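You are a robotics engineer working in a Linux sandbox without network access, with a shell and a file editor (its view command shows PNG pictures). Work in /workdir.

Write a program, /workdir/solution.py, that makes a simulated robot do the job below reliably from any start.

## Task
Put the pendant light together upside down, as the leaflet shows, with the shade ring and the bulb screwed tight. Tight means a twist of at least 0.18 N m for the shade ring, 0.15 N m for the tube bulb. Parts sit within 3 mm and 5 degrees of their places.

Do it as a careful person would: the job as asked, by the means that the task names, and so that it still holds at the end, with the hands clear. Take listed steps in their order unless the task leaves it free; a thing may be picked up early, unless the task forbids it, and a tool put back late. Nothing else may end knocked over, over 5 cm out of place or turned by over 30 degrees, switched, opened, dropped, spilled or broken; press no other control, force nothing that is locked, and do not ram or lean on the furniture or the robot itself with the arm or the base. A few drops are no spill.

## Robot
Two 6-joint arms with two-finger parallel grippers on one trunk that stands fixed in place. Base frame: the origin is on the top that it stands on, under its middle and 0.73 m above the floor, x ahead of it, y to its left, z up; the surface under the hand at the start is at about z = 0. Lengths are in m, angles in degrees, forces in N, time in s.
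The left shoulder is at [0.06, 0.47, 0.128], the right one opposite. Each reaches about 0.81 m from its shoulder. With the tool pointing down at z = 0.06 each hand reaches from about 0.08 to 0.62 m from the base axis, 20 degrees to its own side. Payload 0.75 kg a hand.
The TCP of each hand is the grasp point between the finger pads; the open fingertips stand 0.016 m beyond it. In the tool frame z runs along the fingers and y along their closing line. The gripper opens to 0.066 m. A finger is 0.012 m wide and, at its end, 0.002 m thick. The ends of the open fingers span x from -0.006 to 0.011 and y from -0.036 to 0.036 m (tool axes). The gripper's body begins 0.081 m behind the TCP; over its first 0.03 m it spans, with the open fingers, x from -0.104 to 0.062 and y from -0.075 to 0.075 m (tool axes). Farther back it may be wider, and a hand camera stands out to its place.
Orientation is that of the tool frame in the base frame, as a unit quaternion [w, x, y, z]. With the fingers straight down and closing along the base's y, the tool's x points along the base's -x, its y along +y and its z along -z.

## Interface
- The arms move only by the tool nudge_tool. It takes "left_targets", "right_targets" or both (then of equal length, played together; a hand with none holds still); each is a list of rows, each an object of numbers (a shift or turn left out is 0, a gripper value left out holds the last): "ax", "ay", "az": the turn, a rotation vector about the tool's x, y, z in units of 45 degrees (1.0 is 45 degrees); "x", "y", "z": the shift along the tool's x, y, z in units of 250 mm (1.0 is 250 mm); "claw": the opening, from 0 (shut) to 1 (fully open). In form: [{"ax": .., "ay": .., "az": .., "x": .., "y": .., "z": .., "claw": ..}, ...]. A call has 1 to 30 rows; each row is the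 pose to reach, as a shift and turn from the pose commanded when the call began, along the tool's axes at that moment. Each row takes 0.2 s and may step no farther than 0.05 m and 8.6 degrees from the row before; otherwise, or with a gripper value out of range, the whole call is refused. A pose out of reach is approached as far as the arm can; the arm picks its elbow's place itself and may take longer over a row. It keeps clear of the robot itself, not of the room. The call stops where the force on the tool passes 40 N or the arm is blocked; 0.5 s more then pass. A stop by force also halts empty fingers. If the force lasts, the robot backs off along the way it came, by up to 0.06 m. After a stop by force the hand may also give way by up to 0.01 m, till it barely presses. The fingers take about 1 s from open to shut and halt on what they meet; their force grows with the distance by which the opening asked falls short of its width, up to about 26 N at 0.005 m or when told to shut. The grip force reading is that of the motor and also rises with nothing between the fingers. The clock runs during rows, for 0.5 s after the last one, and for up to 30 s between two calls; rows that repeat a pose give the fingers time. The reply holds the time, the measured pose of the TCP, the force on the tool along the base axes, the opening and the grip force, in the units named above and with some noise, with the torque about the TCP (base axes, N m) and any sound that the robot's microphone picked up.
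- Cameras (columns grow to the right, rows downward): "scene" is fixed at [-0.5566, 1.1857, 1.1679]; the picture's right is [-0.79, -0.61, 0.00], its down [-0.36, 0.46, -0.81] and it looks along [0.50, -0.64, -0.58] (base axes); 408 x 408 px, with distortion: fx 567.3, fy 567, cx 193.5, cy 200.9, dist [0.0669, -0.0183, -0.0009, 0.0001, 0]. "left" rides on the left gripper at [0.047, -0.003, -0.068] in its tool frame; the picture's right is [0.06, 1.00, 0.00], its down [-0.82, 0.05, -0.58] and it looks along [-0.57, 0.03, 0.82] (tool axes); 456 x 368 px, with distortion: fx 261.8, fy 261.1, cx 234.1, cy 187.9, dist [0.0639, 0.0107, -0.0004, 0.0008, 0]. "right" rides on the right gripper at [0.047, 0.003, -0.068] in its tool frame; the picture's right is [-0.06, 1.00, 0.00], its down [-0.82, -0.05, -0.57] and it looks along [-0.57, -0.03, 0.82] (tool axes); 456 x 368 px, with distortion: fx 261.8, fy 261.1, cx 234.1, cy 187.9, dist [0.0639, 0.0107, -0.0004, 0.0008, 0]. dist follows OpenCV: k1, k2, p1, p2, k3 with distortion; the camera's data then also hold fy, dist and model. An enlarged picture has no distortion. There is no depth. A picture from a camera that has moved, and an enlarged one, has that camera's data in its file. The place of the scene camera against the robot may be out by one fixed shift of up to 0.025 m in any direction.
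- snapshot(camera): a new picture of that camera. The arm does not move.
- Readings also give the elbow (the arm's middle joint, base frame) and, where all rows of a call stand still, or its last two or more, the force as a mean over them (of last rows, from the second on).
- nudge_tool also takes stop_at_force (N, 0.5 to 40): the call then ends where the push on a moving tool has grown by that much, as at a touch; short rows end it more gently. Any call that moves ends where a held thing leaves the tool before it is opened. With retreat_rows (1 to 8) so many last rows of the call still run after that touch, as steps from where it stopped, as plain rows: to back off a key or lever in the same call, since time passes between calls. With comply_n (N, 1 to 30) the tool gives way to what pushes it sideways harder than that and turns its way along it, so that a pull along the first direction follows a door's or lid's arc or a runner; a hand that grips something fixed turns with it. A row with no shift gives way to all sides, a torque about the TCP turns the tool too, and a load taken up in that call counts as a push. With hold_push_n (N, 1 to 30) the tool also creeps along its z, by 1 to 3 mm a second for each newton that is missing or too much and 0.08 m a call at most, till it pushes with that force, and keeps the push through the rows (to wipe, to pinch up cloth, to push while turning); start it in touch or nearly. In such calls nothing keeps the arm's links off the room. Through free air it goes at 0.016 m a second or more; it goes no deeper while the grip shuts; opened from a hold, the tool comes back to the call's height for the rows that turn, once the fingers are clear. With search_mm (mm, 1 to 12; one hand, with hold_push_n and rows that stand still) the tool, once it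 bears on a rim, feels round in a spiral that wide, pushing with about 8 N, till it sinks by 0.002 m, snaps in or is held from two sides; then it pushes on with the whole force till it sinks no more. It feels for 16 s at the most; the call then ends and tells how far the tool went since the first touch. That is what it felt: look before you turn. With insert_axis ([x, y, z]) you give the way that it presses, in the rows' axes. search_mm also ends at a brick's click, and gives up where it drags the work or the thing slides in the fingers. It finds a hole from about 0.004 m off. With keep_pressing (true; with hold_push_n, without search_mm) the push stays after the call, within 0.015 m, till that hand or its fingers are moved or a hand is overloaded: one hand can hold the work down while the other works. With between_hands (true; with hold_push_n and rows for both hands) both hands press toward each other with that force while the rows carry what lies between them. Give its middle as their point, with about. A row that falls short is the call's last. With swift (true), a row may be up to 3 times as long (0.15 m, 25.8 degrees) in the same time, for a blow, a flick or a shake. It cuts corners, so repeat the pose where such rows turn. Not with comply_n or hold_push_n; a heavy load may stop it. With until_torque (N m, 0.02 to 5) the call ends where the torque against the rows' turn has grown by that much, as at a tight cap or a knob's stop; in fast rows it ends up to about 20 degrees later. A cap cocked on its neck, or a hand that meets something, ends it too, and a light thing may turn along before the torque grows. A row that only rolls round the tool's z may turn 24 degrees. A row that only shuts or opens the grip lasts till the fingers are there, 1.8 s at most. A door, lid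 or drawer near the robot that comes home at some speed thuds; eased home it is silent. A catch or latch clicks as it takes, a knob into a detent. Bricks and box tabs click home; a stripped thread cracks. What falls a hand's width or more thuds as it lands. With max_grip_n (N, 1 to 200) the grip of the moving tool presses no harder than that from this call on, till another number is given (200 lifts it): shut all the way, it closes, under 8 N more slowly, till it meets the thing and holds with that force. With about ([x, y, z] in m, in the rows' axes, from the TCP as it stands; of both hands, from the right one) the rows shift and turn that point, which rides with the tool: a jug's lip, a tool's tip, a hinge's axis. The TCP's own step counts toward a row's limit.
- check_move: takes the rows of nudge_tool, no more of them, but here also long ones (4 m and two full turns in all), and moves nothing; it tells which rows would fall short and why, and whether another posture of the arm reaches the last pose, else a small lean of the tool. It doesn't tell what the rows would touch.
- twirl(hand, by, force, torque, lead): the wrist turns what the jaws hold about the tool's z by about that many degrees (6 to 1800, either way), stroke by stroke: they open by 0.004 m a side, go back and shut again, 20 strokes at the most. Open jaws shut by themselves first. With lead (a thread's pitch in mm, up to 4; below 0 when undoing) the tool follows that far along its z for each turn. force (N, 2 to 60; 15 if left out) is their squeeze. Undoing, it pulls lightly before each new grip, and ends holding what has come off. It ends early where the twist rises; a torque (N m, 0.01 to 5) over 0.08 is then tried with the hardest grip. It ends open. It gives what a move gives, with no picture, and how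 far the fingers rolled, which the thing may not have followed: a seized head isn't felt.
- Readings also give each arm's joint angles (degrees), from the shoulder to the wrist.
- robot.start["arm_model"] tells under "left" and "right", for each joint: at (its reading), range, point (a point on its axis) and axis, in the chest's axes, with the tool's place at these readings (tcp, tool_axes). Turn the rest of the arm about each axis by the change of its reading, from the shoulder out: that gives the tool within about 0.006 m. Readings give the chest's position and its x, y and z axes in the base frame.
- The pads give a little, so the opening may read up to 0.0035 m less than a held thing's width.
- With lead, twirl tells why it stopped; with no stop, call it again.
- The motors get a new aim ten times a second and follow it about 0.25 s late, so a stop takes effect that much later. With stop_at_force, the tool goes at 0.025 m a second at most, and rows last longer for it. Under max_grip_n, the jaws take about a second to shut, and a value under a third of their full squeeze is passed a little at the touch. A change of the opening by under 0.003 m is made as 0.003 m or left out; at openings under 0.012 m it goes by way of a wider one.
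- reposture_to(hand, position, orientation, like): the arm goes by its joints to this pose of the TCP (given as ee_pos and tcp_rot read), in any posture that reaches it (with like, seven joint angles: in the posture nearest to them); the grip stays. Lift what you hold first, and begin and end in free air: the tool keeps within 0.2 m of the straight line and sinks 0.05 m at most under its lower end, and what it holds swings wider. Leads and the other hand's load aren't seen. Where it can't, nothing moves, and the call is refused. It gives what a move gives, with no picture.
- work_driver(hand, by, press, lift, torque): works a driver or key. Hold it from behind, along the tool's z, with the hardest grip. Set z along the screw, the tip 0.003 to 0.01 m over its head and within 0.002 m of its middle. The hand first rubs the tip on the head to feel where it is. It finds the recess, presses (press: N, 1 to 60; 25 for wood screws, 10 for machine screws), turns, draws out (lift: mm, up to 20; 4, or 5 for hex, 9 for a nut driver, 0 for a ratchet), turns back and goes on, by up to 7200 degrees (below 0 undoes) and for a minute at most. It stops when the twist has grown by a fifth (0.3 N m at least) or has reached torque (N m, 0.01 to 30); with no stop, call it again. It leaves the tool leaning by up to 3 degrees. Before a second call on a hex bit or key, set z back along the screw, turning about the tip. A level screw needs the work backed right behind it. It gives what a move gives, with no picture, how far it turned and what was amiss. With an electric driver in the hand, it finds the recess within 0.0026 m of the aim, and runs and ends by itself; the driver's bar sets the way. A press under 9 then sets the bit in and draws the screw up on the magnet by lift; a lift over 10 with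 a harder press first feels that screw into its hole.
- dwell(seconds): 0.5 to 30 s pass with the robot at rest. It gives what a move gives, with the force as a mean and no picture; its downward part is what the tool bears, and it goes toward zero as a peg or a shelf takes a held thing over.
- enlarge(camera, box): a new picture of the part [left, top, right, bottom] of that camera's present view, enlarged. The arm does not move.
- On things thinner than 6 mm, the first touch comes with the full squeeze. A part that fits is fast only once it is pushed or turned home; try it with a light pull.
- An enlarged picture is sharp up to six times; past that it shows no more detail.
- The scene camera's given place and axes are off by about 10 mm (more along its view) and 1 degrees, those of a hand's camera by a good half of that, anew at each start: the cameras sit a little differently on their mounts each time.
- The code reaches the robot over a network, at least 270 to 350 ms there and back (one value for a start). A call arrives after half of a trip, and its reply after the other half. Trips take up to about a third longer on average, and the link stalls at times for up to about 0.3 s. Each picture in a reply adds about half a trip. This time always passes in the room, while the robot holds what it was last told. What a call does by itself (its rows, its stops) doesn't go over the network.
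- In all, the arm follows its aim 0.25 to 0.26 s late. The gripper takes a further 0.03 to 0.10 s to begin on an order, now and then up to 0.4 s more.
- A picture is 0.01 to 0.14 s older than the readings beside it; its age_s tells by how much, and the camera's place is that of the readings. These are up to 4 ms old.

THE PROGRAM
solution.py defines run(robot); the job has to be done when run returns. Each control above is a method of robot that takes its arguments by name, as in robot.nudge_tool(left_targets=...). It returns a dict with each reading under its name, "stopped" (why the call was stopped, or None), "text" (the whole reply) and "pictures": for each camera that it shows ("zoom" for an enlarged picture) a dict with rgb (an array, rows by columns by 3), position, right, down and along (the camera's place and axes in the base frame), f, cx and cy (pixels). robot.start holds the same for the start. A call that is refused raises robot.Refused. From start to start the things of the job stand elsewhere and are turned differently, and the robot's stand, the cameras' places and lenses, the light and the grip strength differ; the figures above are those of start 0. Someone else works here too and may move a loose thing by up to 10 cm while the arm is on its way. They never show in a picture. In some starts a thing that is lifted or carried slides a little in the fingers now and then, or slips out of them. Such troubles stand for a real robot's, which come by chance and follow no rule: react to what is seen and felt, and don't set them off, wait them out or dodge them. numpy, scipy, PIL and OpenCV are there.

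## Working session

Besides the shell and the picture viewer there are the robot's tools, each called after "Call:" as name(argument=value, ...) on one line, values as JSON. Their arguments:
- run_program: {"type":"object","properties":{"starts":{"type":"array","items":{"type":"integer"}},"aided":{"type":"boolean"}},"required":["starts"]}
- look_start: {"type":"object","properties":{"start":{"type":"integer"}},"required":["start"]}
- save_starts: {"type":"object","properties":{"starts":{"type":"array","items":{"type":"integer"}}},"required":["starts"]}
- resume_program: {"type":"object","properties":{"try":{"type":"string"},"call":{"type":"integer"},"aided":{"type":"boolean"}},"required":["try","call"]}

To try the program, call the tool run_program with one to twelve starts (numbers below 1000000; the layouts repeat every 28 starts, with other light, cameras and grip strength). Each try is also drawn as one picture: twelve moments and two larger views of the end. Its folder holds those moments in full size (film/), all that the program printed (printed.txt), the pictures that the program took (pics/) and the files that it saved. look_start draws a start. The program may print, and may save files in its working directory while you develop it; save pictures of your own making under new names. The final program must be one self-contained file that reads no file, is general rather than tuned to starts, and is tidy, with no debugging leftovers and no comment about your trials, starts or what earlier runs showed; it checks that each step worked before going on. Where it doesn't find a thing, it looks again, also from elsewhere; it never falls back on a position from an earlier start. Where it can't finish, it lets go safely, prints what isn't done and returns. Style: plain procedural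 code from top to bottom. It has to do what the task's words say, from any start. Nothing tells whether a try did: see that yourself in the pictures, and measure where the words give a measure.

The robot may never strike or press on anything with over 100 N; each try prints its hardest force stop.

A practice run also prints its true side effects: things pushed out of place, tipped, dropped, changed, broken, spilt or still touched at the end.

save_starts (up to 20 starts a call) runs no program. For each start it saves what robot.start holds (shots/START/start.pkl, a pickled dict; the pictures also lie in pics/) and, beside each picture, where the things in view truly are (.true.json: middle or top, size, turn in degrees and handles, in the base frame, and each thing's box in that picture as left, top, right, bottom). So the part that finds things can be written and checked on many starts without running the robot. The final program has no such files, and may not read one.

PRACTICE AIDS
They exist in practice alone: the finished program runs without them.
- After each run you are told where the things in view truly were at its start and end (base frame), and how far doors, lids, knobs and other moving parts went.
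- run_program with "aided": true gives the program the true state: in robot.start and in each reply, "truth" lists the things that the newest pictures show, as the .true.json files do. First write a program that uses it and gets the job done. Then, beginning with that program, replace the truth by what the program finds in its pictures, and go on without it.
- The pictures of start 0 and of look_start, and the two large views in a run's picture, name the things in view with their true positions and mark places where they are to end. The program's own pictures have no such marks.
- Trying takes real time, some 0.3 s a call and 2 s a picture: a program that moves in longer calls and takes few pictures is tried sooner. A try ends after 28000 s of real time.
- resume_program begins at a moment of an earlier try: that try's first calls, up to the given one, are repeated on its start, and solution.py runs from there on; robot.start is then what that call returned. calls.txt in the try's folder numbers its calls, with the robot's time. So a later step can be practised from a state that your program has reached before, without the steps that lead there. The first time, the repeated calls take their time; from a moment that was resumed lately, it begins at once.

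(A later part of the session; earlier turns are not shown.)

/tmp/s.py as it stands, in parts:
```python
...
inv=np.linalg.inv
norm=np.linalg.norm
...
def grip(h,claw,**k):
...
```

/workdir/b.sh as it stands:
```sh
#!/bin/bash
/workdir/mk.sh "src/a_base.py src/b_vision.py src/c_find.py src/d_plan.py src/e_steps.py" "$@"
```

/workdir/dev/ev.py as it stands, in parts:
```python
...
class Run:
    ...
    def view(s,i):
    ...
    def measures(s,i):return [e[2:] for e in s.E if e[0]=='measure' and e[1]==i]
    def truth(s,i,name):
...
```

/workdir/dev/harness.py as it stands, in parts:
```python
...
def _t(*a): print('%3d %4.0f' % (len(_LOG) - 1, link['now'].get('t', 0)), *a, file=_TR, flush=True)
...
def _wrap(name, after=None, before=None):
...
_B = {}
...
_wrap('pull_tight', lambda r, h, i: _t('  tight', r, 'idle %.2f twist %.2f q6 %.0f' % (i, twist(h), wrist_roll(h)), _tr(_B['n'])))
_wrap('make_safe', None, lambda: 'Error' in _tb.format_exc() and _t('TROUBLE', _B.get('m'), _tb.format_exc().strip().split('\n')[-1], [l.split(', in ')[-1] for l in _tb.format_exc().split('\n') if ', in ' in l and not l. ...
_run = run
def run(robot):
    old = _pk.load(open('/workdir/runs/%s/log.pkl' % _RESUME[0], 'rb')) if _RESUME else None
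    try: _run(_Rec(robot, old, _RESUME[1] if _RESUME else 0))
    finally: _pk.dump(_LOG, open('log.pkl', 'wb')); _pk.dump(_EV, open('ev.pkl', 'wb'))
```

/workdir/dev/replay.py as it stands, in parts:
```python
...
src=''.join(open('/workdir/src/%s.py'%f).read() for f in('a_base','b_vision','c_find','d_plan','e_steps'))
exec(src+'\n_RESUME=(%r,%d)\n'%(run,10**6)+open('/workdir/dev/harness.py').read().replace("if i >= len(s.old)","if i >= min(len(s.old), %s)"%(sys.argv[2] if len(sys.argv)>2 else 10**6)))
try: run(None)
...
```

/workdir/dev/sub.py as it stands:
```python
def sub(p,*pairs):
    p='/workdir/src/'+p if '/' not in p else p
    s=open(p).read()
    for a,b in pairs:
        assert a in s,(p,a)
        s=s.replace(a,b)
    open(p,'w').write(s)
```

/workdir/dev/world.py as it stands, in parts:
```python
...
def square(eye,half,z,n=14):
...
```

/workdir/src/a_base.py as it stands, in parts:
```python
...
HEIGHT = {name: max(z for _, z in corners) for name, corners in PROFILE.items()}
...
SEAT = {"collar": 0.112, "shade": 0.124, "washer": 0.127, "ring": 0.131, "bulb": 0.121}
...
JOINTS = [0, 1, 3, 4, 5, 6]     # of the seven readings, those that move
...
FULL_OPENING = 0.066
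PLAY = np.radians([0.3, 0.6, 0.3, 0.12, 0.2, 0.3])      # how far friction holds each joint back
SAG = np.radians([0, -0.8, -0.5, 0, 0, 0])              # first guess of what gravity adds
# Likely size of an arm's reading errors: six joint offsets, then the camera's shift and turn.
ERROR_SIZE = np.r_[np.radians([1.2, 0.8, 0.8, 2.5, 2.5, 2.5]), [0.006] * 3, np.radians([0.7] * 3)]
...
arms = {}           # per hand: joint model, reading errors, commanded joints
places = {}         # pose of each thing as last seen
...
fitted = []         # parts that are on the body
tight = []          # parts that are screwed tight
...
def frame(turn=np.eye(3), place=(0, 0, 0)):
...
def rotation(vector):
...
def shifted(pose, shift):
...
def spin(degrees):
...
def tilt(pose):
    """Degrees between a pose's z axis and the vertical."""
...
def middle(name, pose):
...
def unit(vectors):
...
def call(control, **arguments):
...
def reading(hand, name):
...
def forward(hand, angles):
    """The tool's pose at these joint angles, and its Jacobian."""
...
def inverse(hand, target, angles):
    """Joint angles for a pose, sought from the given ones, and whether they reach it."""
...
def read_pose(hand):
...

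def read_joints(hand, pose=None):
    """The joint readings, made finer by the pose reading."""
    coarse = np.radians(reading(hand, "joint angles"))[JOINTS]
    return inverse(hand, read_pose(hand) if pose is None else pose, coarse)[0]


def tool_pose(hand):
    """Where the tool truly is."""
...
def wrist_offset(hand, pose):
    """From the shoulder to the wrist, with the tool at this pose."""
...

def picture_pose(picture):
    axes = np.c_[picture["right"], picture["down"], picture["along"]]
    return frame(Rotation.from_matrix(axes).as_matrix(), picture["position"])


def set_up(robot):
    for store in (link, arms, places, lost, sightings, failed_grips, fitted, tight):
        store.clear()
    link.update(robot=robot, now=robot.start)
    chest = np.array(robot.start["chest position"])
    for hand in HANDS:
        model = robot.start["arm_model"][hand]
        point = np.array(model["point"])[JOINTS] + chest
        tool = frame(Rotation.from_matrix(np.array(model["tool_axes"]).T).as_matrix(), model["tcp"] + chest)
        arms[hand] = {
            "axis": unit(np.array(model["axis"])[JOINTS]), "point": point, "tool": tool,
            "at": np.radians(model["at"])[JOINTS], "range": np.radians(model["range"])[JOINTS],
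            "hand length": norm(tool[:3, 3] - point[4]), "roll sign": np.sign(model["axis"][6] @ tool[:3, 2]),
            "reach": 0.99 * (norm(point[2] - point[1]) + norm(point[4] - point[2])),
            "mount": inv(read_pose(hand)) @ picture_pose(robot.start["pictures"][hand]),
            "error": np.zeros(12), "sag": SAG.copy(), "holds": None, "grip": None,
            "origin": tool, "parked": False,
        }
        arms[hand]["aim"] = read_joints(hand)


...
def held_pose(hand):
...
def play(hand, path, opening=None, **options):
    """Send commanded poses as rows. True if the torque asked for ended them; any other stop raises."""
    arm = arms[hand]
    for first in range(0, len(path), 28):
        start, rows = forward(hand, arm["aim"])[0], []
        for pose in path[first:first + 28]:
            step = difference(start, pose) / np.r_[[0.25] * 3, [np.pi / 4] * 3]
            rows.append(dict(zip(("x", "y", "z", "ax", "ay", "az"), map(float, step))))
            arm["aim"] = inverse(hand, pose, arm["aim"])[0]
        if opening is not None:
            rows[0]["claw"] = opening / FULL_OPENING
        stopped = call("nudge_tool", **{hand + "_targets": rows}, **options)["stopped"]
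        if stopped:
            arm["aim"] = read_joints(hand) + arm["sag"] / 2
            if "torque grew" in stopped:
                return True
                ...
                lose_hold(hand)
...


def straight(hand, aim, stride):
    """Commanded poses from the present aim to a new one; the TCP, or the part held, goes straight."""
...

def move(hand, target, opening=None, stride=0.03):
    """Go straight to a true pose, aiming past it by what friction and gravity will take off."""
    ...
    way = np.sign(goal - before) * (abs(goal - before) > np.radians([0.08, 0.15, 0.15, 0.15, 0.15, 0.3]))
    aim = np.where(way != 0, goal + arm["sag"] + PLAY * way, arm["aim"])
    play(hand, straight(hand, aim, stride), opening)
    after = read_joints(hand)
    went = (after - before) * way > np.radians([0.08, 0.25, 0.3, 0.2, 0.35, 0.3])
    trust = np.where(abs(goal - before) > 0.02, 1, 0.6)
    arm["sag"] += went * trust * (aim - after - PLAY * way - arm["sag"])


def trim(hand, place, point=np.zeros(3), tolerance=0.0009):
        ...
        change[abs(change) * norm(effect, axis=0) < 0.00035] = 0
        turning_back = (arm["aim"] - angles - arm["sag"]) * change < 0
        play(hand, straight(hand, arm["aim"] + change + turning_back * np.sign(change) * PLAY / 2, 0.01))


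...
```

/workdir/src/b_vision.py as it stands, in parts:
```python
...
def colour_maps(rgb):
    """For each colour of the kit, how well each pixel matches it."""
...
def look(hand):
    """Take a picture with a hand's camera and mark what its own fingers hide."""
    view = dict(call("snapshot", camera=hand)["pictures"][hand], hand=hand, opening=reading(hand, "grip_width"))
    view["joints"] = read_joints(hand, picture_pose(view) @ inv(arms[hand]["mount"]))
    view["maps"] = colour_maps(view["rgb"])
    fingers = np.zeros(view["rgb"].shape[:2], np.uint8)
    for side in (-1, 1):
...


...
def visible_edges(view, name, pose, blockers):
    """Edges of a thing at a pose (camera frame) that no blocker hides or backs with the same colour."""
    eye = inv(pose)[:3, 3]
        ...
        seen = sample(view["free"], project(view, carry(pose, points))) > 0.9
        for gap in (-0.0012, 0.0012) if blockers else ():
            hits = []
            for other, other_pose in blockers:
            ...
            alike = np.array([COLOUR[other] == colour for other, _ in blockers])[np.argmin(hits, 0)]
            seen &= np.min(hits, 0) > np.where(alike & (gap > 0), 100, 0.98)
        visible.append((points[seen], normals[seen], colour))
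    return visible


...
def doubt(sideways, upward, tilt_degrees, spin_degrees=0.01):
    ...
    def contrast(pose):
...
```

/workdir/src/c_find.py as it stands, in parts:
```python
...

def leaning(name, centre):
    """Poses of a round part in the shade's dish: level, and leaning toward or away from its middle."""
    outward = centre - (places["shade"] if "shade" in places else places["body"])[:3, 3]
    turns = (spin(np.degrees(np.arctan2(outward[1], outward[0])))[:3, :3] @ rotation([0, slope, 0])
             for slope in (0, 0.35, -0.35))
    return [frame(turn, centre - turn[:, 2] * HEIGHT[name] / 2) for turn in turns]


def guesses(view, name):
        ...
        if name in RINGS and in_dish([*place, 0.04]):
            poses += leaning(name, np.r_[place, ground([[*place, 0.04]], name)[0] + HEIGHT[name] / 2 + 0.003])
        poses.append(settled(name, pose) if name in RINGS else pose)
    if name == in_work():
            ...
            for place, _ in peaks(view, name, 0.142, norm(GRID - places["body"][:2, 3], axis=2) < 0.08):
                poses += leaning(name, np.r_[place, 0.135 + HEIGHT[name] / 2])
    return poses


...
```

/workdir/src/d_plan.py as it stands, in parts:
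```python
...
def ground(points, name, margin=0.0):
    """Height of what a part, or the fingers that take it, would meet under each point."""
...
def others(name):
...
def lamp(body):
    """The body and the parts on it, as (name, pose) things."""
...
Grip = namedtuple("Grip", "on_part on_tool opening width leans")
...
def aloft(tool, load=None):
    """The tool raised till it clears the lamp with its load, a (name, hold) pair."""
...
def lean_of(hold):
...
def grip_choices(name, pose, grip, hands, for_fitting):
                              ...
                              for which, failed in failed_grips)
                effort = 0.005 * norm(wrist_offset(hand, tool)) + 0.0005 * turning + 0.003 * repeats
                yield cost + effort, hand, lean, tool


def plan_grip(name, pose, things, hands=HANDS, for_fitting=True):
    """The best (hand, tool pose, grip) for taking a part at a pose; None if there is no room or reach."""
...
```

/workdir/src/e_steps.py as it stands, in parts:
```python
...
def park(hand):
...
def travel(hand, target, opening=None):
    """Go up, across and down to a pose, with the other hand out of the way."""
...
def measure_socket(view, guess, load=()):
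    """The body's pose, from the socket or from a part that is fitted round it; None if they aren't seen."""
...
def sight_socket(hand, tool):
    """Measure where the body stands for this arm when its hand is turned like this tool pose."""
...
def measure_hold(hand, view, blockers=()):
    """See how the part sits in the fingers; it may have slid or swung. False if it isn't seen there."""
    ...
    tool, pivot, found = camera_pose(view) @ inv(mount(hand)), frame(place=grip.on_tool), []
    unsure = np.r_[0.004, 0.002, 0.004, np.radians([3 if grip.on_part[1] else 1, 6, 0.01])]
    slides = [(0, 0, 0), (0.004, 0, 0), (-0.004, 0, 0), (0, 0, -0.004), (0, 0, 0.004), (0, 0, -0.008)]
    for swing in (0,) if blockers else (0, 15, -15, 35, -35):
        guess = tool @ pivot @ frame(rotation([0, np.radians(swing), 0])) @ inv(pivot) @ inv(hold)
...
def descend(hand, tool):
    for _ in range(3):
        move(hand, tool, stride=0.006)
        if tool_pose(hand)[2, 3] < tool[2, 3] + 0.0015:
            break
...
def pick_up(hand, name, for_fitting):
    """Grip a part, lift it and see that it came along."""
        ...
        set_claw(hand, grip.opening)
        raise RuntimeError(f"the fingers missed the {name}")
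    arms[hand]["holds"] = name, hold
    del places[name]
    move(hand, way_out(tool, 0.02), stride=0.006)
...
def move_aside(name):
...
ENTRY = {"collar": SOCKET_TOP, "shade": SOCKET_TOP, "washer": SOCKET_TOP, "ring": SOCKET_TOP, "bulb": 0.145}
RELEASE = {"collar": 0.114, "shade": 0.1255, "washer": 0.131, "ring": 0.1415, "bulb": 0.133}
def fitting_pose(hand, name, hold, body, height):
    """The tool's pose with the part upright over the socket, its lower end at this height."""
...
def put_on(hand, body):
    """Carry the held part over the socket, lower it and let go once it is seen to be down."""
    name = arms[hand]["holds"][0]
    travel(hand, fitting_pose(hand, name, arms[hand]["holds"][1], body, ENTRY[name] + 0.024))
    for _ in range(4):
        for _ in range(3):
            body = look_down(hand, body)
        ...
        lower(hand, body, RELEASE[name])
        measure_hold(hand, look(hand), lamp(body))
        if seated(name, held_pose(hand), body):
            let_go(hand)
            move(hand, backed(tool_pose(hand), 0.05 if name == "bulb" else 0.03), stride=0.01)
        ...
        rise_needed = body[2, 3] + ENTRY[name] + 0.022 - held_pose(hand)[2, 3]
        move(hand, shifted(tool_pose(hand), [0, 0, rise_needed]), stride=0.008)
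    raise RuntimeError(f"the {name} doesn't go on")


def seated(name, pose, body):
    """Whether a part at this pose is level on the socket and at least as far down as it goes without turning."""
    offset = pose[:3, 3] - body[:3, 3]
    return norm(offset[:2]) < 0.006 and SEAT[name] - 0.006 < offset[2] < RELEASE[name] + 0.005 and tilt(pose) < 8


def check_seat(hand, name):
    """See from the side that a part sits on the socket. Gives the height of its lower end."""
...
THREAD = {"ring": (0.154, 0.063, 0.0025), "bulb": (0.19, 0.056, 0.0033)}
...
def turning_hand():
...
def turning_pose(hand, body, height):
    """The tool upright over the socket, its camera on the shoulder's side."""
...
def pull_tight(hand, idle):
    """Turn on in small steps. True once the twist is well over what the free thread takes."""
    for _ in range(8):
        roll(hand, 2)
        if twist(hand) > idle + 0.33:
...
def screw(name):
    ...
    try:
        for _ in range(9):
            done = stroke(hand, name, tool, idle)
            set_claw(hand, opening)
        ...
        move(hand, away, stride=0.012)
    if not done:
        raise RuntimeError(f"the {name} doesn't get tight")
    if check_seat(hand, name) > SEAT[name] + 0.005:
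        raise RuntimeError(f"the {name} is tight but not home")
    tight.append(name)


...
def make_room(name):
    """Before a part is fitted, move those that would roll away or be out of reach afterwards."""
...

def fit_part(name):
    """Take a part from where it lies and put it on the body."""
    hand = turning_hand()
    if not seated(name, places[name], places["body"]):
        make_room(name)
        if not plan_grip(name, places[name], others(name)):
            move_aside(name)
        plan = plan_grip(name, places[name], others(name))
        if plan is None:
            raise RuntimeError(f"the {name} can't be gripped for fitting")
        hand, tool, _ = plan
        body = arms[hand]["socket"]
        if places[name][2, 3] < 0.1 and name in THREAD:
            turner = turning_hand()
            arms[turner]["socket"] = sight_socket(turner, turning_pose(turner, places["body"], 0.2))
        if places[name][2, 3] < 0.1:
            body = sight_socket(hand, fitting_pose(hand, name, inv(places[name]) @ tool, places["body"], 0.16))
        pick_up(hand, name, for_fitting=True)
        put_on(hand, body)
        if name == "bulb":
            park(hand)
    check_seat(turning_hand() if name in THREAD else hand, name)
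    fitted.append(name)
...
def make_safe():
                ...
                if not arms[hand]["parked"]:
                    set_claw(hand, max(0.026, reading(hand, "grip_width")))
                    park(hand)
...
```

```bash
cd /workdir && cp -r src src_v2 && cat > /tmp/e.py <<'E'
import sys; sys.path.insert(0,'dev')
from sub import sub
sub('src/a_base.py',
('''PLAY = np.radians([0.3, 0.6, 0.3, 0.12, 0.2, 0.3])      # how far friction holds each joint back
SAG = np.radians([0, -0.8, -0.5, 0, 0, 0])              # first guess of what gravity adds
''','''PLAY = np.radians([0.32, 0.05, 0.25, 0.11, 0.13, 0.37])     # how far friction holds back each unloaded joint
GIVE = np.array([0, 0.043, 0.03, 0.048, 0.031, 0])          # how far gravity bends it, per metre of lever
'''),
('''def read_joints(hand, pose=None):
    """The joint readings, made finer by the pose reading."""
    coarse = np.radians(reading(hand, "joint angles"))[JOINTS]
    return inverse(hand, read_pose(hand) if pose is None else pose, coarse)[0]
''','''def read_joints(hand):
    """The joint readings, made finer by the pose reading."""
    return inverse(hand, read_pose(hand), np.radians(reading(hand, "joint angles"))[JOINTS])[0]


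def slack(hand, angles):
    """How far the joints sag from their command, and how far friction holds them off that."""
    sag = GIVE * forward(hand, angles)[1][2]
    return sag, PLAY + 0.62 * abs(sag)


def resting_aim(hand):
    """The command under which the arm just stays where it is."""
    angles = read_joints(hand)
    return angles + slack(hand, angles)[0]
'''),
('''def picture_pose(picture):
    axes = np.c_[picture["right"], picture["down"], picture["along"]]
    return frame(Rotation.from_matrix(axes).as_matrix(), picture["position"])


''',''),
('''        model = robot.start["arm_model"][hand]
''','''        model, picture = robot.start["arm_model"][hand], robot.start["pictures"][hand]
        camera_axes = Rotation.from_matrix(np.c_[picture["right"], picture["down"], picture["along"]]).as_matrix()
'''),
('''picture_pose(robot.start["pictures"][hand]),''','''frame(camera_axes, picture["position"]),'''),
('''"sag": SAG.copy(), "holds": None, "grip": None,
            "origin": tool, "parked": False,''','''"holds": None, "grip": None, "origin": tool, "parked": False,'''),
('''        arms[hand]["aim"] = read_joints(hand)
''','''        arms[hand]["aim"] = resting_aim(hand)
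'''),
('''read_joints(hand) + arm["sag"] / 2''','''resting_aim(hand)'''),
('''            rows[0]["claw"] = opening / FULL_OPENING''','''            rows[0]["claw"] = min(1, opening / FULL_OPENING)'''),
('''def move(hand, target, opening=None, stride=0.03):''','''def foresee(hand, path):
    """The joint readings to be expected after these commanded poses."""
    angles, aim = read_joints(hand), arms[hand]["aim"]
    for pose in path:
        aim = inverse(hand, pose, aim)[0]
        sag, friction = slack(hand, aim)
        angles = np.clip(angles, aim - sag - friction, aim - sag + friction)
    return angles


def move(hand, target, opening=None, stride=0.03):'''),
('''    aim = np.where(way != 0, goal + arm["sag"] + PLAY * way, arm["aim"])
    play(hand, straight(hand, aim, stride), opening)
    after = read_joints(hand)
    went = (after - before) * way > np.radians([0.08, 0.25, 0.3, 0.2, 0.35, 0.3])
    trust = np.where(abs(goal - before) > 0.02, 1, 0.6)
    arm["sag"] += went * trust * (aim - after - PLAY * way - arm["sag"])
''','''    sag, friction = slack(hand, goal)
    aim = np.where(way != 0, goal + sag + friction * way, arm["aim"])
    for _ in range(2):
        aim = aim + goal - foresee(hand, straight(hand, aim, stride))
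    path = straight(hand, aim, stride)
    expected = foresee(hand, path)
    play(hand, path, opening)
    # Commands are relative and can't be read back: the arm's answer corrects the record of them.
    arm["aim"] = arm["aim"] + 0.4 * np.clip(read_joints(hand) - expected, -0.02, 0.02)
'''),
('''        turning_back = (arm["aim"] - angles - arm["sag"]) * change < 0
        play(hand, straight(hand, arm["aim"] + change + turning_back * np.sign(change) * PLAY / 2, 0.01))
''','''        turning_back = (arm["aim"] - resting_aim(hand)) * change < 0
        change += turning_back * np.sign(change) * slack(hand, angles)[1] / 2
        play(hand, straight(hand, arm["aim"] + change, 0.01))
'''))
sub('src/b_vision.py',
('''    view = dict(call("snapshot", camera=hand)["pictures"][hand], hand=hand, opening=reading(hand, "grip_width"))
    view["joints"] = read_joints(hand, picture_pose(view) @ inv(arms[hand]["mount"]))
    view["maps"] = colour_maps(view["rgb"])
''','''    view = dict(call("snapshot", camera=hand)["pictures"][hand])
    view.update(hand=hand, joints=read_joints(hand), opening=reading(hand, "grip_width"), maps=colour_maps(view["rgb"]))
'''),
('''    """Edges of a thing at a pose (camera frame) that no blocker hides or backs with the same colour."""''',
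'''    """Edges of a thing at a pose (camera frame) that show among the blockers.

    Before something of its own colour an edge is lost, except that brass on brass still shows some contrast.
    """'''),
('''        for gap in (-0.0012, 0.0012) if blockers else ():
''','''        backed_alike = np.zeros(len(points), bool)
        for gap in (-0.0012, 0.0012) if blockers else ():
'''),
('''            seen &= np.min(hits, 0) > np.where(alike & (gap > 0), 100, 0.98)
        visible.append((points[seen], normals[seen], colour))
''','''            seen &= np.min(hits, 0) > 0.98
            backed_alike = alike & np.isfinite(np.min(hits, 0))
        visible.append((points[seen & ~backed_alike], normals[seen & ~backed_alike], colour))
        if name == "collar":
            visible.append((points[seen & backed_alike], normals[seen & backed_alike], "any"))
'''))
sub('src/c_find.py',
('''def leaning(name, centre):
    """Poses of a round part in the shade's dish: level, and leaning toward or away from its middle."""
    outward = centre - (places["shade"] if "shade" in places else places["body"])[:3, 3]
    turns = (spin(np.degrees(np.arctan2(outward[1], outward[0])))[:3, :3] @ rotation([0, slope, 0])
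             for slope in (0, 0.35, -0.35))
''','''def leaning(name, centre, around, slopes):
    """Poses of a round part that slopes down by these angles away from another thing's axis."""
    outward = centre - places[around][:3, 3]
    turns = (spin(np.degrees(np.arctan2(outward[1], outward[0])))[:3, :3] @ rotation([0, slope, 0]) for slope in slopes)
'''),
('''            poses += leaning(name, np.r_[place, ground([[*place, 0.04]], name)[0] + HEIGHT[name] / 2 + 0.003])
''','''            centre = np.r_[place, ground([[*place, 0.04]], name)[0] + HEIGHT[name] / 2 + 0.003]
            poses += leaning(name, centre, "shade", (0, -0.35))
'''),
('''np.r_[place, 0.135 + HEIGHT[name] / 2])''','''np.r_[place, 0.135 + HEIGHT[name] / 2], "body", (0, -0.35, 0.35, 0.8))'''))
sub('src/d_plan.py',
('''                effort = 0.005 * norm(wrist_offset(hand, tool)) + 0.0005 * turning + 0.003 * repeats
                yield cost + effort, hand, lean, tool''','''                effort = 0.005 * norm(wrist_offset(hand, tool)) + 0.0005 * turning + 0.0015 * (turning > 0.25)
                yield cost + effort + 0.004 * repeats, hand, lean, tool'''))
sub('src/e_steps.py',
('''    unsure = np.r_[0.004, 0.002, 0.004, np.radians([3 if grip.on_part[1] else 1, 6, 0.01])]
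''','''    unmoved = measure(view, name, tool @ inv(hold), doubt(0.0001, 0.0001, 0.1), 0.001, blockers)
    if blockers and unmoved and unmoved["share"] > 0.85:
        return True
    unsure = np.r_[0.004, 0.002, 0.004, np.radians([3 if grip.on_part[1] else 1, 6, 0.01])]
'''),
('''    for swing in (0,) if blockers else (0, 15, -15, 35, -35):''','''    for swing in (0, 15, -15) if blockers else (0, 15, -15, 35, -35):'''),
('''    travel(hand, fitting_pose(hand, name, arms[hand]["holds"][1], body, ENTRY[name] + 0.024))
    for _ in range(4):
        for _ in range(3):''','''    for _ in range(3):
        travel(hand, fitting_pose(hand, name, arms[hand]["holds"][1], body, ENTRY[name] + 0.024))
        for _ in range(3):'''),
('''        measure_hold(hand, look(hand), lamp(body))
        if seated(name, held_pose(hand), body):
''','''        if measure_hold(hand, look(hand), lamp(body)) and seated(name, held_pose(hand), body):
'''),
('''        move(hand, shifted(tool_pose(hand), [0, 0, rise_needed]), stride=0.008)
''','''        move(hand, shifted(tool_pose(hand), [0, 0, rise_needed]), stride=0.008)
        aside = shifted(tool_pose(hand), -0.13 * unit(wrist_offset(hand, tool_pose(hand)) * [1, 1, 0]))
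        travel(hand, aloft(aside, arms[hand]["holds"]))
        if not measure_hold(hand, look(hand)):
            break
'''),
('''        raise RuntimeError(f"the fingers missed the {name}")
    for _ in range(6):''','''        raise RuntimeError(f"the fingers missed the {name}")
    play(hand, [shifted(forward(hand, resting_aim(hand))[0], [0, 0, -0.002])])
    for _ in range(6):'''),
('''        for _ in range(9):
            done''','''        for _ in range(8):
            done'''),
('''    if not done:
        raise RuntimeError(f"the {name} doesn't get tight")
    if check_seat(hand, name) > SEAT[name] + 0.005:
        raise RuntimeError(f"the {name} is tight but not home")
    tight.append(name)
''','''    is_home = check_seat(hand, name) < SEAT[name] + 0.005
    if is_home and not done:    # it has dropped past the start of its thread
        fitted.remove(name)
        transfer(name)
    if not (is_home and done):
        raise RuntimeError(f"the {name} is not both tight and home")
    tight.append(name)
'''),
('''def fit_part(name):
    """Take a part from where it lies and put it on the body."""
    hand = turning_hand()
    if not seated(name, places[name], places["body"]):
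        make_room(name)
        if not plan_grip(name, places[name], others(name)):
            move_aside(name)
        plan = plan_grip(name, places[name], others(name))
        if plan is None:
            raise RuntimeError(f"the {name} can't be gripped for fitting")
        hand, tool, _ = plan
        body = arms[hand]["socket"]
        if places[name][2, 3] < 0.1 and name in THREAD:
            turner = turning_hand()
            arms[turner]["socket"] = sight_socket(turner, turning_pose(turner, places["body"], 0.2))
        if places[name][2, 3] < 0.1:
            body = sight_socket(hand, fitting_pose(hand, name, inv(places[name]) @ tool, places["body"], 0.16))
        pick_up(hand, name, for_fitting=True)
        put_on(hand, body)
        if name == "bulb":
            park(hand)
    check_seat''','''def transfer(name):
    """Take a part from where it lies and put it on the body. Gives the hand that did it."""
    if not plan_grip(name, places[name], others(name)):
        move_aside(name)
    plan = plan_grip(name, places[name], others(name))
    if plan is None:
        raise RuntimeError(f"the {name} can't be gripped for fitting")
    hand, tool, _ = plan
    body = arms[hand]["socket"]
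    if places[name][2, 3] < 0.1:
        if name in THREAD:
            turner = turning_hand()
            arms[turner]["socket"] = sight_socket(turner, turning_pose(turner, places["body"], 0.2))
        body = sight_socket(hand, fitting_pose(hand, name, inv(places[name]) @ tool, places["body"], 0.16))
    pick_up(hand, name, for_fitting=True)
    put_on(hand, body)
    if name == "bulb":
        park(hand)
    return hand


def fit_part(name):
    hand = turning_hand()
    if not seated(name, places[name], places["body"]):
        make_room(name)
        hand = transfer(name)
    check_seat'''),
('''max(0.026, reading(hand, "grip_width")))''','''max(0.026, reading(hand, "grip_width") + 0.006))'''))
E
python3 /tmp/e.py && ./b.sh && cat > dev/t13.py <<'E'
# re-measure holds offline: RUN name first last
exec(open('/workdir/dev/ev.py').read().split("if __name__")[0])
R=Run(sys.argv[1]);name=sys.argv[2];hold=None
for i in R.looks:
    if not int(sys.argv[3])<=i<=int(sys.argv[4]):continue
    v=R.view(i);h=v['hand']
    if not arms[h]['holds']:hold=None;continue
    arms[h]['grip']=Grip(*arms[h]['grip']);M=R.measures(i)
    if hold is not None:arms[h]['holds']=(name,hold)
    bl=M[0][4];log=[];m0=measure
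    def measure(*a):
        r=m0(*a);log.append(r and (int(r['share']*100),int(r['count'])));return r
    ok=measure_hold(h,v,bl);measure=m0;hold=arms[h]['holds'][1]
    b=bl[0][1] if bl else places['body'];s=measure_socket(v,b,[(name,held_pose(h))]) if bl else None
    t=R.truth(i,name)
    print(i,ok,log[0],len(log),max(filter(None,log),default=None),'hold',inv(hold)[:3,3]*1000,'%.1f'%lean_of(hold),'|',(middle(name,held_pose(h))-(b if s is None else s)[:3,3])*1000,s is not None,'t%.0f'%tilt(held_pose(h)),'true',(np.array(t['centre'])-[*R.truth(i,'body')['centre'][:2],0])*1000,t['tilt'])
E
python3 dev/t13.py 028_start13 collar 92 308 & python3 dev/t13.py 028_start7 collar 52 194 > /tmp/o.txt; wait; cat /tmp/o.txt
```

```text
92 True None 7 (96, 89) hold [ 0.  -0.1 16.1] 14.6 | [-163.6 -218.2   76.2] False t18 true [-165. -217.   76.] 18
97 True (90, 83) 1 (90, 83) hold [ 0.  -0.1 16.1] 14.6 | [  1.5   2.7 171.1] True t0 true [  2.   3. 172.] 0
102 True (86, 80) 1 (86, 80) hold [ 0.  -0.1 16.1] 14.6 | [  1.9   1.2 158.3] True t0 true [  3.   2. 159.] 0
112 True None 7 (88, 30) hold [-1.4 -0.2 14.4] 20.9 | [  0.1   0.7 141.9] True t5 true [  1.   1. 141.] 20
114 True None 7 (92, 76) hold [-2.3 -0.  14.2] 36.3 | [  3.4   2.1 167.2] True t20 true [  4.   2. 169.] 20
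116 True (81, 67) 7 (81, 67) hold [-1.8 -0.  13.7] 38.0 | [  3.3   5.  167.7] True t19 true [  3.   5. 168.] 17
119 True (89, 73) 1 (89, 73) hold [-1.8 -0.  13.7] 38.0 | [  5.1   3.7 165.1] True t18 true [  5.   3. 166.] 16
132 True (61, 41) 19 (75, 48) hold [4.3 0.1 6. ] 42.3 | [  5.9   5.7 154.7] True t21 true [  4.   3. 144.] 15
134 True None 7 (76, 73) hold [-1.8 -0.  13.3] 43.4 | [  3.1   2.2 170.9] True t23 true [  3.   1. 172.] 16
141 True (72, 69) 7 (75, 64) hold [-2.4  0.1 13.7] 43.6 | [  4.2   2.6 158.1] True t23 true [  4.   2. 159.] 16
150 True None 7 (75, 67) hold [4.4 0.  6.1] 48.1 | [  6.9   7.8 149.6] True t26 true [  4.   5. 142.] 30
287 True None 7 (95, 80) hold [-6.   0.7 19. ] 41.2 | [ 13.3  12.9 199.5] False t51 true [ 12.  13. 200.] 50
290 True (86, 73) 1 (86, 73) hold [-6.   0.7 19. ] 41.2 | [ -1.8  -1.6 172.2] True t0 true [ -1.  -1. 173.] 3
298 True (86, 73) 1 (86, 73) hold [-6.   0.7 19. ] 41.2 | [ -0.2   1.1 155.6] True t1 true [  1.   1. 157.] 2
308 True (100, 36) 1 (100, 36) hold [-6.   0.7 19. ] 41.2 | [ -0.6  -0.1 129.3] True t2 true [ -1.   0. 132.] 9
52 True (84, 79) 7 (96, 88) hold [ 0.1 -0.1 16.8] 14.2 | [  50.9 -313.    79. ] False t1 true [  48. -314.   77.] 1
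57 True (86, 79) 1 (86, 79) hold [ 0.1 -0.1 16.8] 14.2 | [  0.4   3.4 170.6] True t0 true [  1.   4. 171.] 0
66 True (78, 72) 7 (80, 77) hold [-0.7 -0.1 17.5] 15.4 | [  1.2  -0.6 150. ] True t0 true [  2.   0. 151.] 1
74 True (62, 35) 19 (82, 57) hold [-1.7 -0.3 13. ] 41.3 | [  1.7   0.3 142.9] True t26 true [  1.   0. 140.] 16
76 True None 7 (96, 79) hold [-2.2 -0.1 15.4] 32.5 | [  2.7   0.8 172.4] True t17 true [  3.   1. 174.] 16
78 True (82, 68) 7 (82, 68) hold [-2.4 -0.1 15.3] 36.5 | [  2.1  -1.2 169.7] True t18 true [  2.  -1. 171.] 13
84 True (76, 63) 7 (91, 75) hold [-2.2 -0.1 15.3] 32.8 | [  3.5  -1.3 156.4] True t14 true [  4.  -1. 158.] 13
98 True (65, 34) 7 (78, 56) hold [-1.9 -0.5 13.2] 41.2 | [  3.6  -1.4 145.6] True t22 true [  3.  -2. 144.] 13
100 True None 7 (97, 80) hold [-2.2 -0.1 15.2] 33.1 | [  3.6  -2.9 171.6] True t14 true [  4.  -3. 173.] 14
106 True (98, 81) 1 (98, 81) hold [-2.2 -0.1 15.2] 33.1 | [  5.3  -1.8 167.6] True t14 true [  6.  -2. 169.] 13
123 True None 7 (92, 70) hold [-2.6 -0.2 13.3] 44.3 | [  6.9  -2.6 141.9] True t25 true [  7.  -3. 143.] 25
125 True (83, 74) 7 (83, 74) hold [-2.5 -0.1 13.1] 44.4 | [  7.4   0.  180.6] True t25 true [  8.   0. 182.] 25
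127 True (87, 79) 1 (87, 79) hold [-2.5 -0.1 13.1] 44.4 | [  9.1  -2.3 174.8] True t28 true [ 10.  -2. 176.] 28
134 True (81, 73) 7 (91, 92) hold [-2.5 -0.1 13.1] 45.5 | [  7.4  -0.9 164.4] True t30 true [  8.  -1. 166.] 29
144 True (86, 77) 1 (86, 77) hold [-2.5 -0.1 13.1] 45.5 | [  7.   -0.8 141.2] True t30 true [  8.  -1. 142.] 30
168 True None 7 (84, 79) hold [ 2.3 -0.  16.7] 0.9 | [-107.2 -244.1   79.5] False t1 true [-109. -246.   77.] 0
172 True (81, 77) 7 (82, 78) hold [ 2.4 -0.1 16.4] 0.3 | [  1.3   1.7 170.8] True t1 true [  2.   2. 171.] 1
177 True (83, 80) 7 (83, 80) hold [ 2.4 -0.1 16.5] 0.4 | [ -0.2  -0.9 158.9] True t1 true [  0.  -1. 159.] 1
194 True None 7 (81, 27) hold [-1.3 -0.  19.3] 10.8 | [  0.8   2.3 120.5] True t11 true [  0.  -1. 124.] 1
```

```bash
cd /workdir && cat > /tmp/e.py <<'E'
import sys; sys.path.insert(0,'dev')
from sub import sub
sub('src/e_steps.py',
('''    return norm(offset[:2]) < 0.006 and SEAT[name] - 0.006 < offset[2] < RELEASE[name] + 0.005 and tilt(pose) < 8
''','''    level = tilt(pose) < (16 if name == "collar" else 8)
    return level and norm(offset[:2]) < 0.006 and SEAT[name] - 0.006 < offset[2] < RELEASE[name] + 0.005
'''))
s=open('dev/harness.py').read()
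s=s.replace("_wrap('make_safe'","""def _mv(r, hand, target, *a, **k):
    e = (tool_pose(hand)[:3, 3] - target[:3, 3]) * 1000; _B.setdefault('mv', []).append(e)
    if norm(e) > 6: _t('  MOVE', hand, e, target[:3, 3] * 1000)
_wrap('move', _mv)
_wrap('make_safe'""",1).replace("    finally: _pk","    finally: _t('move rms', np.sqrt(np.mean(np.square(_B['mv']), 0))); _pk")
open('dev/harness.py','w').write(s)
E
python3 /tmp/e.py && ./b.sh
```

```text
(no output)
```

Call:
run_program(starts=[19,20,21,22,23,24,25,26,27,0,9,13], aided=true)

```text
start 19: the program ran to its end; ended at 666 s after 394 calls; force stops 0; side effects: none; picture: runs/029_start19/film.png
truly, at the start (base frame, m): brass collar middle [0.433, -0.368, 0.018], turned 61.0 degrees; enamel shade middle [0.225, 0.155, 0.034], turned -112.0 degrees; fibre washer middle [0.375, -0.2, 0.022], turned -90.0 degrees; shade ring middle [0.347, -0.378, 0.016], turned -54.0 degrees; tube bulb middle [0.446, -0.258, 0.034], turned -51.0 degrees; leaflet middle [0.568, 0.32, 0.133], turned -90.0 degrees; orange-banded battery pack middle [0.75, 0.68, 0.193], turned -82.0 degrees; pendant body middle [0.315, -0.06, 0.077], turned -90.0 degrees; light kit board middle [0.315, -0.06, 0.017], turned -90.0 degrees
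truly, at the end (base frame, m): enamel shade middle [0.315, -0.059, 0.145], turned -105.0 degrees; fibre washer middle [0.315, -0.059, 0.129], turned -89.0 degrees; shade ring middle [0.315, -0.06, 0.138], turned 78.0 degrees; tube bulb middle [0.315, -0.06, 0.176], turned -105.0 degrees; leaflet middle [0.568, 0.32, 0.133], turned -90.0 degrees
The pendant light is together.

start 20: the program ran to its end; ended at 1973 s after 898 calls; force stops 0; side effects: none; picture: runs/029_start20/film.png
truly, at the start (base frame, m): brass collar middle [0.349, -0.114, 0.018], turned 5.0 degrees; enamel shade middle [0.21, 0.275, 0.034], turned 177.0 degrees; fibre washer middle [0.275, -0.1, 0.022], turned -90.0 degrees; shade ring middle [0.126, -0.079, 0.019], turned 177.0 degrees; tube bulb middle [0.2, -0.314, 0.022], turned -78.0 degrees; pendant body middle [0.215, 0.04, 0.077], turned -90.0 degrees; light kit board middle [0.215, 0.04, 0.017], turned -90.0 degrees; leaflet middle [0.468, 0.42, 0.133], turned -90.0 degrees
truly, at the end (base frame, m): enamel shade middle [0.215, 0.041, 0.145], turned 132.0 degrees; fibre washer middle [0.215, 0.039, 0.129], turned -62.0 degrees; shade ring middle [0.214, 0.041, 0.138], turned 106.0 degrees; tube bulb middle [0.2, -0.314, 0.022], turned -78.0 degrees; leaflet middle [0.468, 0.42, 0.133], turned -90.0 degrees
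Trouble: the bulb is not in sight.
Trouble: the bulb is no longer there.
Trouble: the bulb is no longer there.
Trouble: the bulb is no longer there.
Trouble: the bulb is no longer there.
Trouble: the bulb is not in sight.
Trouble: the bulb is not in sight.
Trouble: the bulb is not in sight.
Trouble: the bulb is not in sight.
Trouble: the bulb is not in sight.
Trouble: the bulb is no longer there.
Trouble: the bulb is no longer there.
Not done: the bulb is not fitted.

start 21: the program ran to its end; ended at 739 s after 415 calls; force stops 0; side effects: none; picture: runs/029_start21/film.png
truly, at the start (base frame, m): brass collar middle [0.299, -0.092, 0.018], turned -175.0 degrees; enamel shade middle [0.328, 0.246, 0.034], turned -112.0 degrees; fibre washer middle [0.375, -0.1, 0.022], turned -90.0 degrees; shade ring middle [0.172, -0.149, 0.019], turned 119.0 degrees; tube bulb middle [0.141, -0.103, 0.025], turned -93.0 degrees; pendant body middle [0.315, 0.04, 0.077], turned -90.0 degrees; light kit board middle [0.315, 0.04, 0.017], turned -90.0 degrees; leaflet middle [0.568, 0.42, 0.133], turned -90.0 degrees
truly, at the end (base frame, m): enamel shade middle [0.315, 0.04, 0.145], turned 128.0 degrees; fibre washer middle [0.315, 0.04, 0.129], turned 178.0 degrees; shade ring middle [0.315, 0.04, 0.138], turned 24.0 degrees; tube bulb middle [0.315, 0.04, 0.176], turned 104.0 degrees; leaflet middle [0.568, 0.42, 0.133], turned -90.0 degrees
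Trouble: the shade has slipped out of the fingers.
The pendant light is together.

start 22: the program ran to its end; ended at 693 s after 417 calls; force stops 0; side effects: none; picture: runs/029_start22/film.png
truly, at the start (base frame, m): brass collar middle [0.395, -0.314, 0.018], turned -83.0 degrees; enamel shade middle [0.185, 0.246, 0.034], turned 86.0 degrees; fibre washer middle [0.325, -0.15, 0.022], turned -90.0 degrees; shade ring middle [0.111, -0.181, 0.018], turned -77.0 degrees; tube bulb middle [0.3, -0.303, 0.034], turned 144.0 degrees; leaflet middle [0.518, 0.37, 0.133], turned -90.0 degrees; pendant body middle [0.265, -0.01, 0.077], turned -90.0 degrees; light kit board middle [0.265, -0.01, 0.017], turned -90.0 degrees
truly, at the end (base frame, m): enamel shade middle [0.261, -0.011, 0.145], turned 68.0 degrees; fibre washer middle [0.262, -0.011, 0.129], turned -158.0 degrees; shade ring middle [0.261, -0.012, 0.138], turned 84.0 degrees; tube bulb middle [0.261, -0.012, 0.176], turned -128.0 degrees; leaflet middle [0.518, 0.37, 0.133], turned -90.0 degrees
Trouble: the fingers missed the washer.
The pendant light is together.

start 23: the program ran to its end; ended at 651 s after 356 calls; force stops 0; side effects: none; picture: runs/029_start23/film.png
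truly, at the start (base frame, m): brass collar middle [0.342, -0.214, 0.018], turned -92.0 degrees; enamel shade middle [0.238, 0.222, 0.034], turned -179.0 degrees; fibre washer middle [0.275, -0.1, 0.022], turned -90.0 degrees; shade ring middle [0.223, -0.276, 0.017], turned -115.0 degrees; tube bulb middle [0.206, -0.143, 0.034], turned 170.0 degrees; pendant body middle [0.215, 0.04, 0.077], turned -90.0 degrees; light kit board middle [0.215, 0.04, 0.017], turned -90.0 degrees
truly, at the end (base frame, m): enamel shade middle [0.214, 0.04, 0.145], turned 125.0 degrees; fibre washer middle [0.213, 0.039, 0.129], turned -77.0 degrees; shade ring middle [0.214, 0.04, 0.138], turned -86.0 degrees; tube bulb middle [0.214, 0.04, 0.176], turned -112.0 degrees; leaflet middle [0.468, 0.42, 0.133], turned -90.0 degrees
The pendant light is together.

start 24: the program ran to its end; ended at 797 s after 475 calls; force stops 0; side effects: none; picture: runs/029_start24/film.png
truly, at the start (base frame, m): brass collar middle [0.145, -0.03, 0.018], turned 98.0 degrees; enamel shade middle [0.28, 0.246, 0.034], turned -24.0 degrees; fibre washer middle [0.325, -0.15, 0.022], turned -90.0 degrees; shade ring middle [0.249, -0.178, 0.019], turned -159.0 degrees; tube bulb middle [0.402, -0.169, 0.034], turned 128.0 degrees; pendant body middle [0.265, -0.01, 0.077], turned -90.0 degrees; light kit board middle [0.265, -0.01, 0.017], turned -90.0 degrees; leaflet middle [0.518, 0.37, 0.133], turned -90.0 degrees
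truly, at the end (base frame, m): enamel shade middle [0.265, -0.009, 0.145], turned -46.0 degrees; fibre washer middle [0.265, -0.01, 0.129], turned -124.0 degrees; shade ring middle [0.265, -0.01, 0.138], turned 124.0 degrees; tube bulb middle [0.265, -0.01, 0.176], turned -95.0 degrees; leaflet middle [0.518, 0.37, 0.133], turned -90.0 degrees
Trouble: the fingers missed the washer.
The pendant light is together.

start 25: the program ran to its end; ended at 684 s after 387 calls; force stops 0; side effects: none; picture: runs/029_start25/film.png
truly, at the start (base frame, m): brass collar middle [0.453, -0.17, 0.018], turned -85.0 degrees; enamel shade middle [0.337, 0.254, 0.034], turned 175.0 degrees; fibre washer middle [0.375, -0.1, 0.022], turned -90.0 degrees; shade ring middle [0.196, -0.096, 0.019], turned -65.0 degrees; tube bulb middle [0.408, -0.3, 0.023], turned -28.0 degrees; pendant body middle [0.315, 0.04, 0.077], turned -90.0 degrees; light kit board middle [0.315, 0.04, 0.017], turned -90.0 degrees; leaflet middle [0.57, 0.424, 0.133], turned -91.0 degrees
truly, at the end (base frame, m): enamel shade middle [0.316, 0.041, 0.145], turned -178.0 degrees; fibre washer middle [0.314, 0.041, 0.129], turned 170.0 degrees; shade ring middle [0.315, 0.04, 0.138], turned -154.0 degrees; tube bulb middle [0.315, 0.04, 0.176], turned -134.0 degrees; leaflet middle [0.57, 0.424, 0.133], turned -91.0 degrees
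Trouble: the shade is no longer there.
The pendant light is together.

start 26: the program ran to its end; ended at 742 s after 410 calls; force stops 0; side effects: none; picture: runs/029_start26/film.png
truly, at the start (base frame, m): brass collar middle [0.472, -0.106, 0.016], turned 74.0 degrees; enamel shade middle [0.254, 0.24, 0.034], turned -70.0 degrees; fibre washer middle [0.375, -0.1, 0.022], turned -90.0 degrees; shade ring middle [0.453, -0.211, 0.019], turned -25.0 degrees; tube bulb middle [0.172, -0.071, 0.034], turned 16.0 degrees; pendant body middle [0.315, 0.04, 0.077], turned -90.0 degrees; light kit board middle [0.315, 0.04, 0.017], turned -90.0 degrees; leaflet middle [0.568, 0.42, 0.133], turned -90.0 degrees
truly, at the end (base frame, m): enamel shade middle [0.309, 0.039, 0.145], turned -89.0 degrees; fibre washer middle [0.309, 0.037, 0.129], turned -120.0 degrees; shade ring middle [0.31, 0.038, 0.138], turned -67.0 degrees; tube bulb middle [0.31, 0.038, 0.176], turned -107.0 degrees; leaflet middle [0.568, 0.42, 0.133], turned -90.0 degrees
The pendant light is together.

start 27: the program ran to its end; ended at 1088 s after 551 calls; force stops 0; side effects: none; picture: runs/029_start27/film.png
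truly, at the start (base frame, m): brass collar middle [0.181, -0.009, 0.018], turned -39.0 degrees; enamel shade middle [0.254, 0.25, 0.034], turned 77.0 degrees; fibre washer middle [0.375, -0.1, 0.022], turned -90.0 degrees; shade ring middle [0.277, -0.296, 0.013], turned -94.0 degrees; tube bulb middle [0.235, -0.086, 0.034], turned 158.0 degrees; pendant body middle [0.315, 0.04, 0.077], turned -90.0 degrees; light kit board middle [0.315, 0.04, 0.017], turned -90.0 degrees; leaflet middle [0.568, 0.42, 0.133], turned -90.0 degrees
truly, at the end (base frame, m): brass collar middle [0.304, 0.035, 0.118], turned -41.0 degrees; enamel shade middle [0.305, 0.036, 0.146], turned 63.0 degrees; fibre washer middle [0.305, 0.036, 0.129], turned -117.0 degrees; shade ring middle [0.288, -0.381, 0.007], turned -35.0 degrees; tube bulb middle [0.218, -0.156, 0.034], turned 30.0 degrees; leaflet middle [0.568, 0.42, 0.133], turned -90.0 degrees
Trouble: the right hand can't reach the place.
Trouble: the right hand can't reach the place.
Trouble: the right hand can't reach the place.
Trouble: the right hand can't reach the place.
Trouble: the right hand can't reach the place.
Trouble: the right hand can't reach the place.
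Trouble: the right hand can't reach the place.
Trouble: the right hand can't reach the place.
Trouble: the right hand can't reach the place.
Trouble: the right hand can't reach the place.
Trouble: the right hand can't reach the place.
Trouble: the right hand can't reach the place.
Not done: the ring is not fitted, the bulb is not fitted.

start 0: the program ran to its end; ended at 832 s after 506 calls; force stops 0; side effects: none; picture: runs/029_start0/film.png
truly, at the start (base frame, m): brass collar middle [0.272, -0.264, 0.018], turned 95.0 degrees; enamel shade middle [0.287, 0.24, 0.034], turned 14.0 degrees; fibre washer middle [0.325, -0.15, 0.022], turned -90.0 degrees; shade ring middle [0.414, -0.275, 0.019], turned 67.0 degrees; tube bulb middle [0.408, -0.18, 0.034], turned 105.0 degrees; pendant body middle [0.265, -0.01, 0.077], turned -90.0 degrees; light kit board middle [0.265, -0.01, 0.017], turned -90.0 degrees; leaflet middle [0.518, 0.37, 0.133], turned -90.0 degrees
truly, at the end (base frame, m): enamel shade middle [0.265, -0.009, 0.145], turned 83.0 degrees; fibre washer middle [0.264, -0.01, 0.129], turned -120.0 degrees; shade ring middle [0.265, -0.009, 0.138], turned 106.0 degrees; tube bulb middle [0.265, -0.009, 0.176], turned -85.0 degrees; leaflet middle [0.518, 0.37, 0.133], turned -90.0 degrees
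Trouble: the shade doesn't go on.
Trouble: the shade has slipped out of the fingers.
Trouble: the bulb has slipped out of the fingers.
The pendant light is together.

start 9: the program ran to its end; ended at 604 s after 353 calls; force stops 0; side effects: none; picture: runs/029_start9/film.png
truly, at the start (base frame, m): brass collar middle [0.461, -0.145, 0.018], turned -162.0 degrees; enamel shade middle [0.245, 0.207, 0.034], turned -147.0 degrees; fibre washer middle [0.375, -0.15, 0.022], turned -90.0 degrees; shade ring middle [0.21, -0.236, 0.019], turned 141.0 degrees; tube bulb middle [0.377, -0.423, 0.022], turned 130.0 degrees; pendant body middle [0.315, -0.01, 0.077], turned -90.0 degrees; light kit board middle [0.315, -0.01, 0.017], turned -90.0 degrees
truly, at the end (base frame, m): brass collar middle [0.315, -0.01, 0.118], turned -165.0 degrees; enamel shade middle [0.315, -0.01, 0.145], turned -149.0 degrees; fibre washer middle [0.316, -0.01, 0.129], turned 160.0 degrees; shade ring middle [0.315, -0.01, 0.138], turned -11.0 degrees; tube bulb middle [0.315, -0.01, 0.176], turned -99.0 degrees; leaflet middle [0.568, 0.37, 0.133], turned -90.0 degrees
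The pendant light is together.

start 13: the program ran to its end; ended at 681 s after 375 calls; force stops 0; side effects: none; picture: runs/029_start13/film.png
truly, at the start (base frame, m): brass collar middle [0.167, -0.169, 0.018], turned 90.0 degrees; enamel shade middle [0.273, 0.27, 0.034], turned 28.0 degrees; fibre washer middle [0.375, -0.1, 0.022], turned -90.0 degrees; shade ring middle [0.307, -0.173, 0.019], turned -99.0 degrees; tube bulb middle [0.269, -0.248, 0.034], turned -7.0 degrees; pendant body middle [0.315, 0.04, 0.077], turned -90.0 degrees; light kit board middle [0.315, 0.04, 0.017], turned -90.0 degrees; leaflet middle [0.568, 0.42, 0.133], turned -90.0 degrees
truly, at the end (base frame, m): enamel shade middle [0.314, 0.04, 0.145], turned 36.0 degrees; fibre washer middle [0.315, 0.04, 0.129], turned 169.0 degrees; shade ring middle [0.315, 0.04, 0.138], turned -167.0 degrees; tube bulb middle [0.315, 0.04, 0.176], turned -106.0 degrees; leaflet middle [0.568, 0.42, 0.133], turned -90.0 degrees
The pendant light is together.
```

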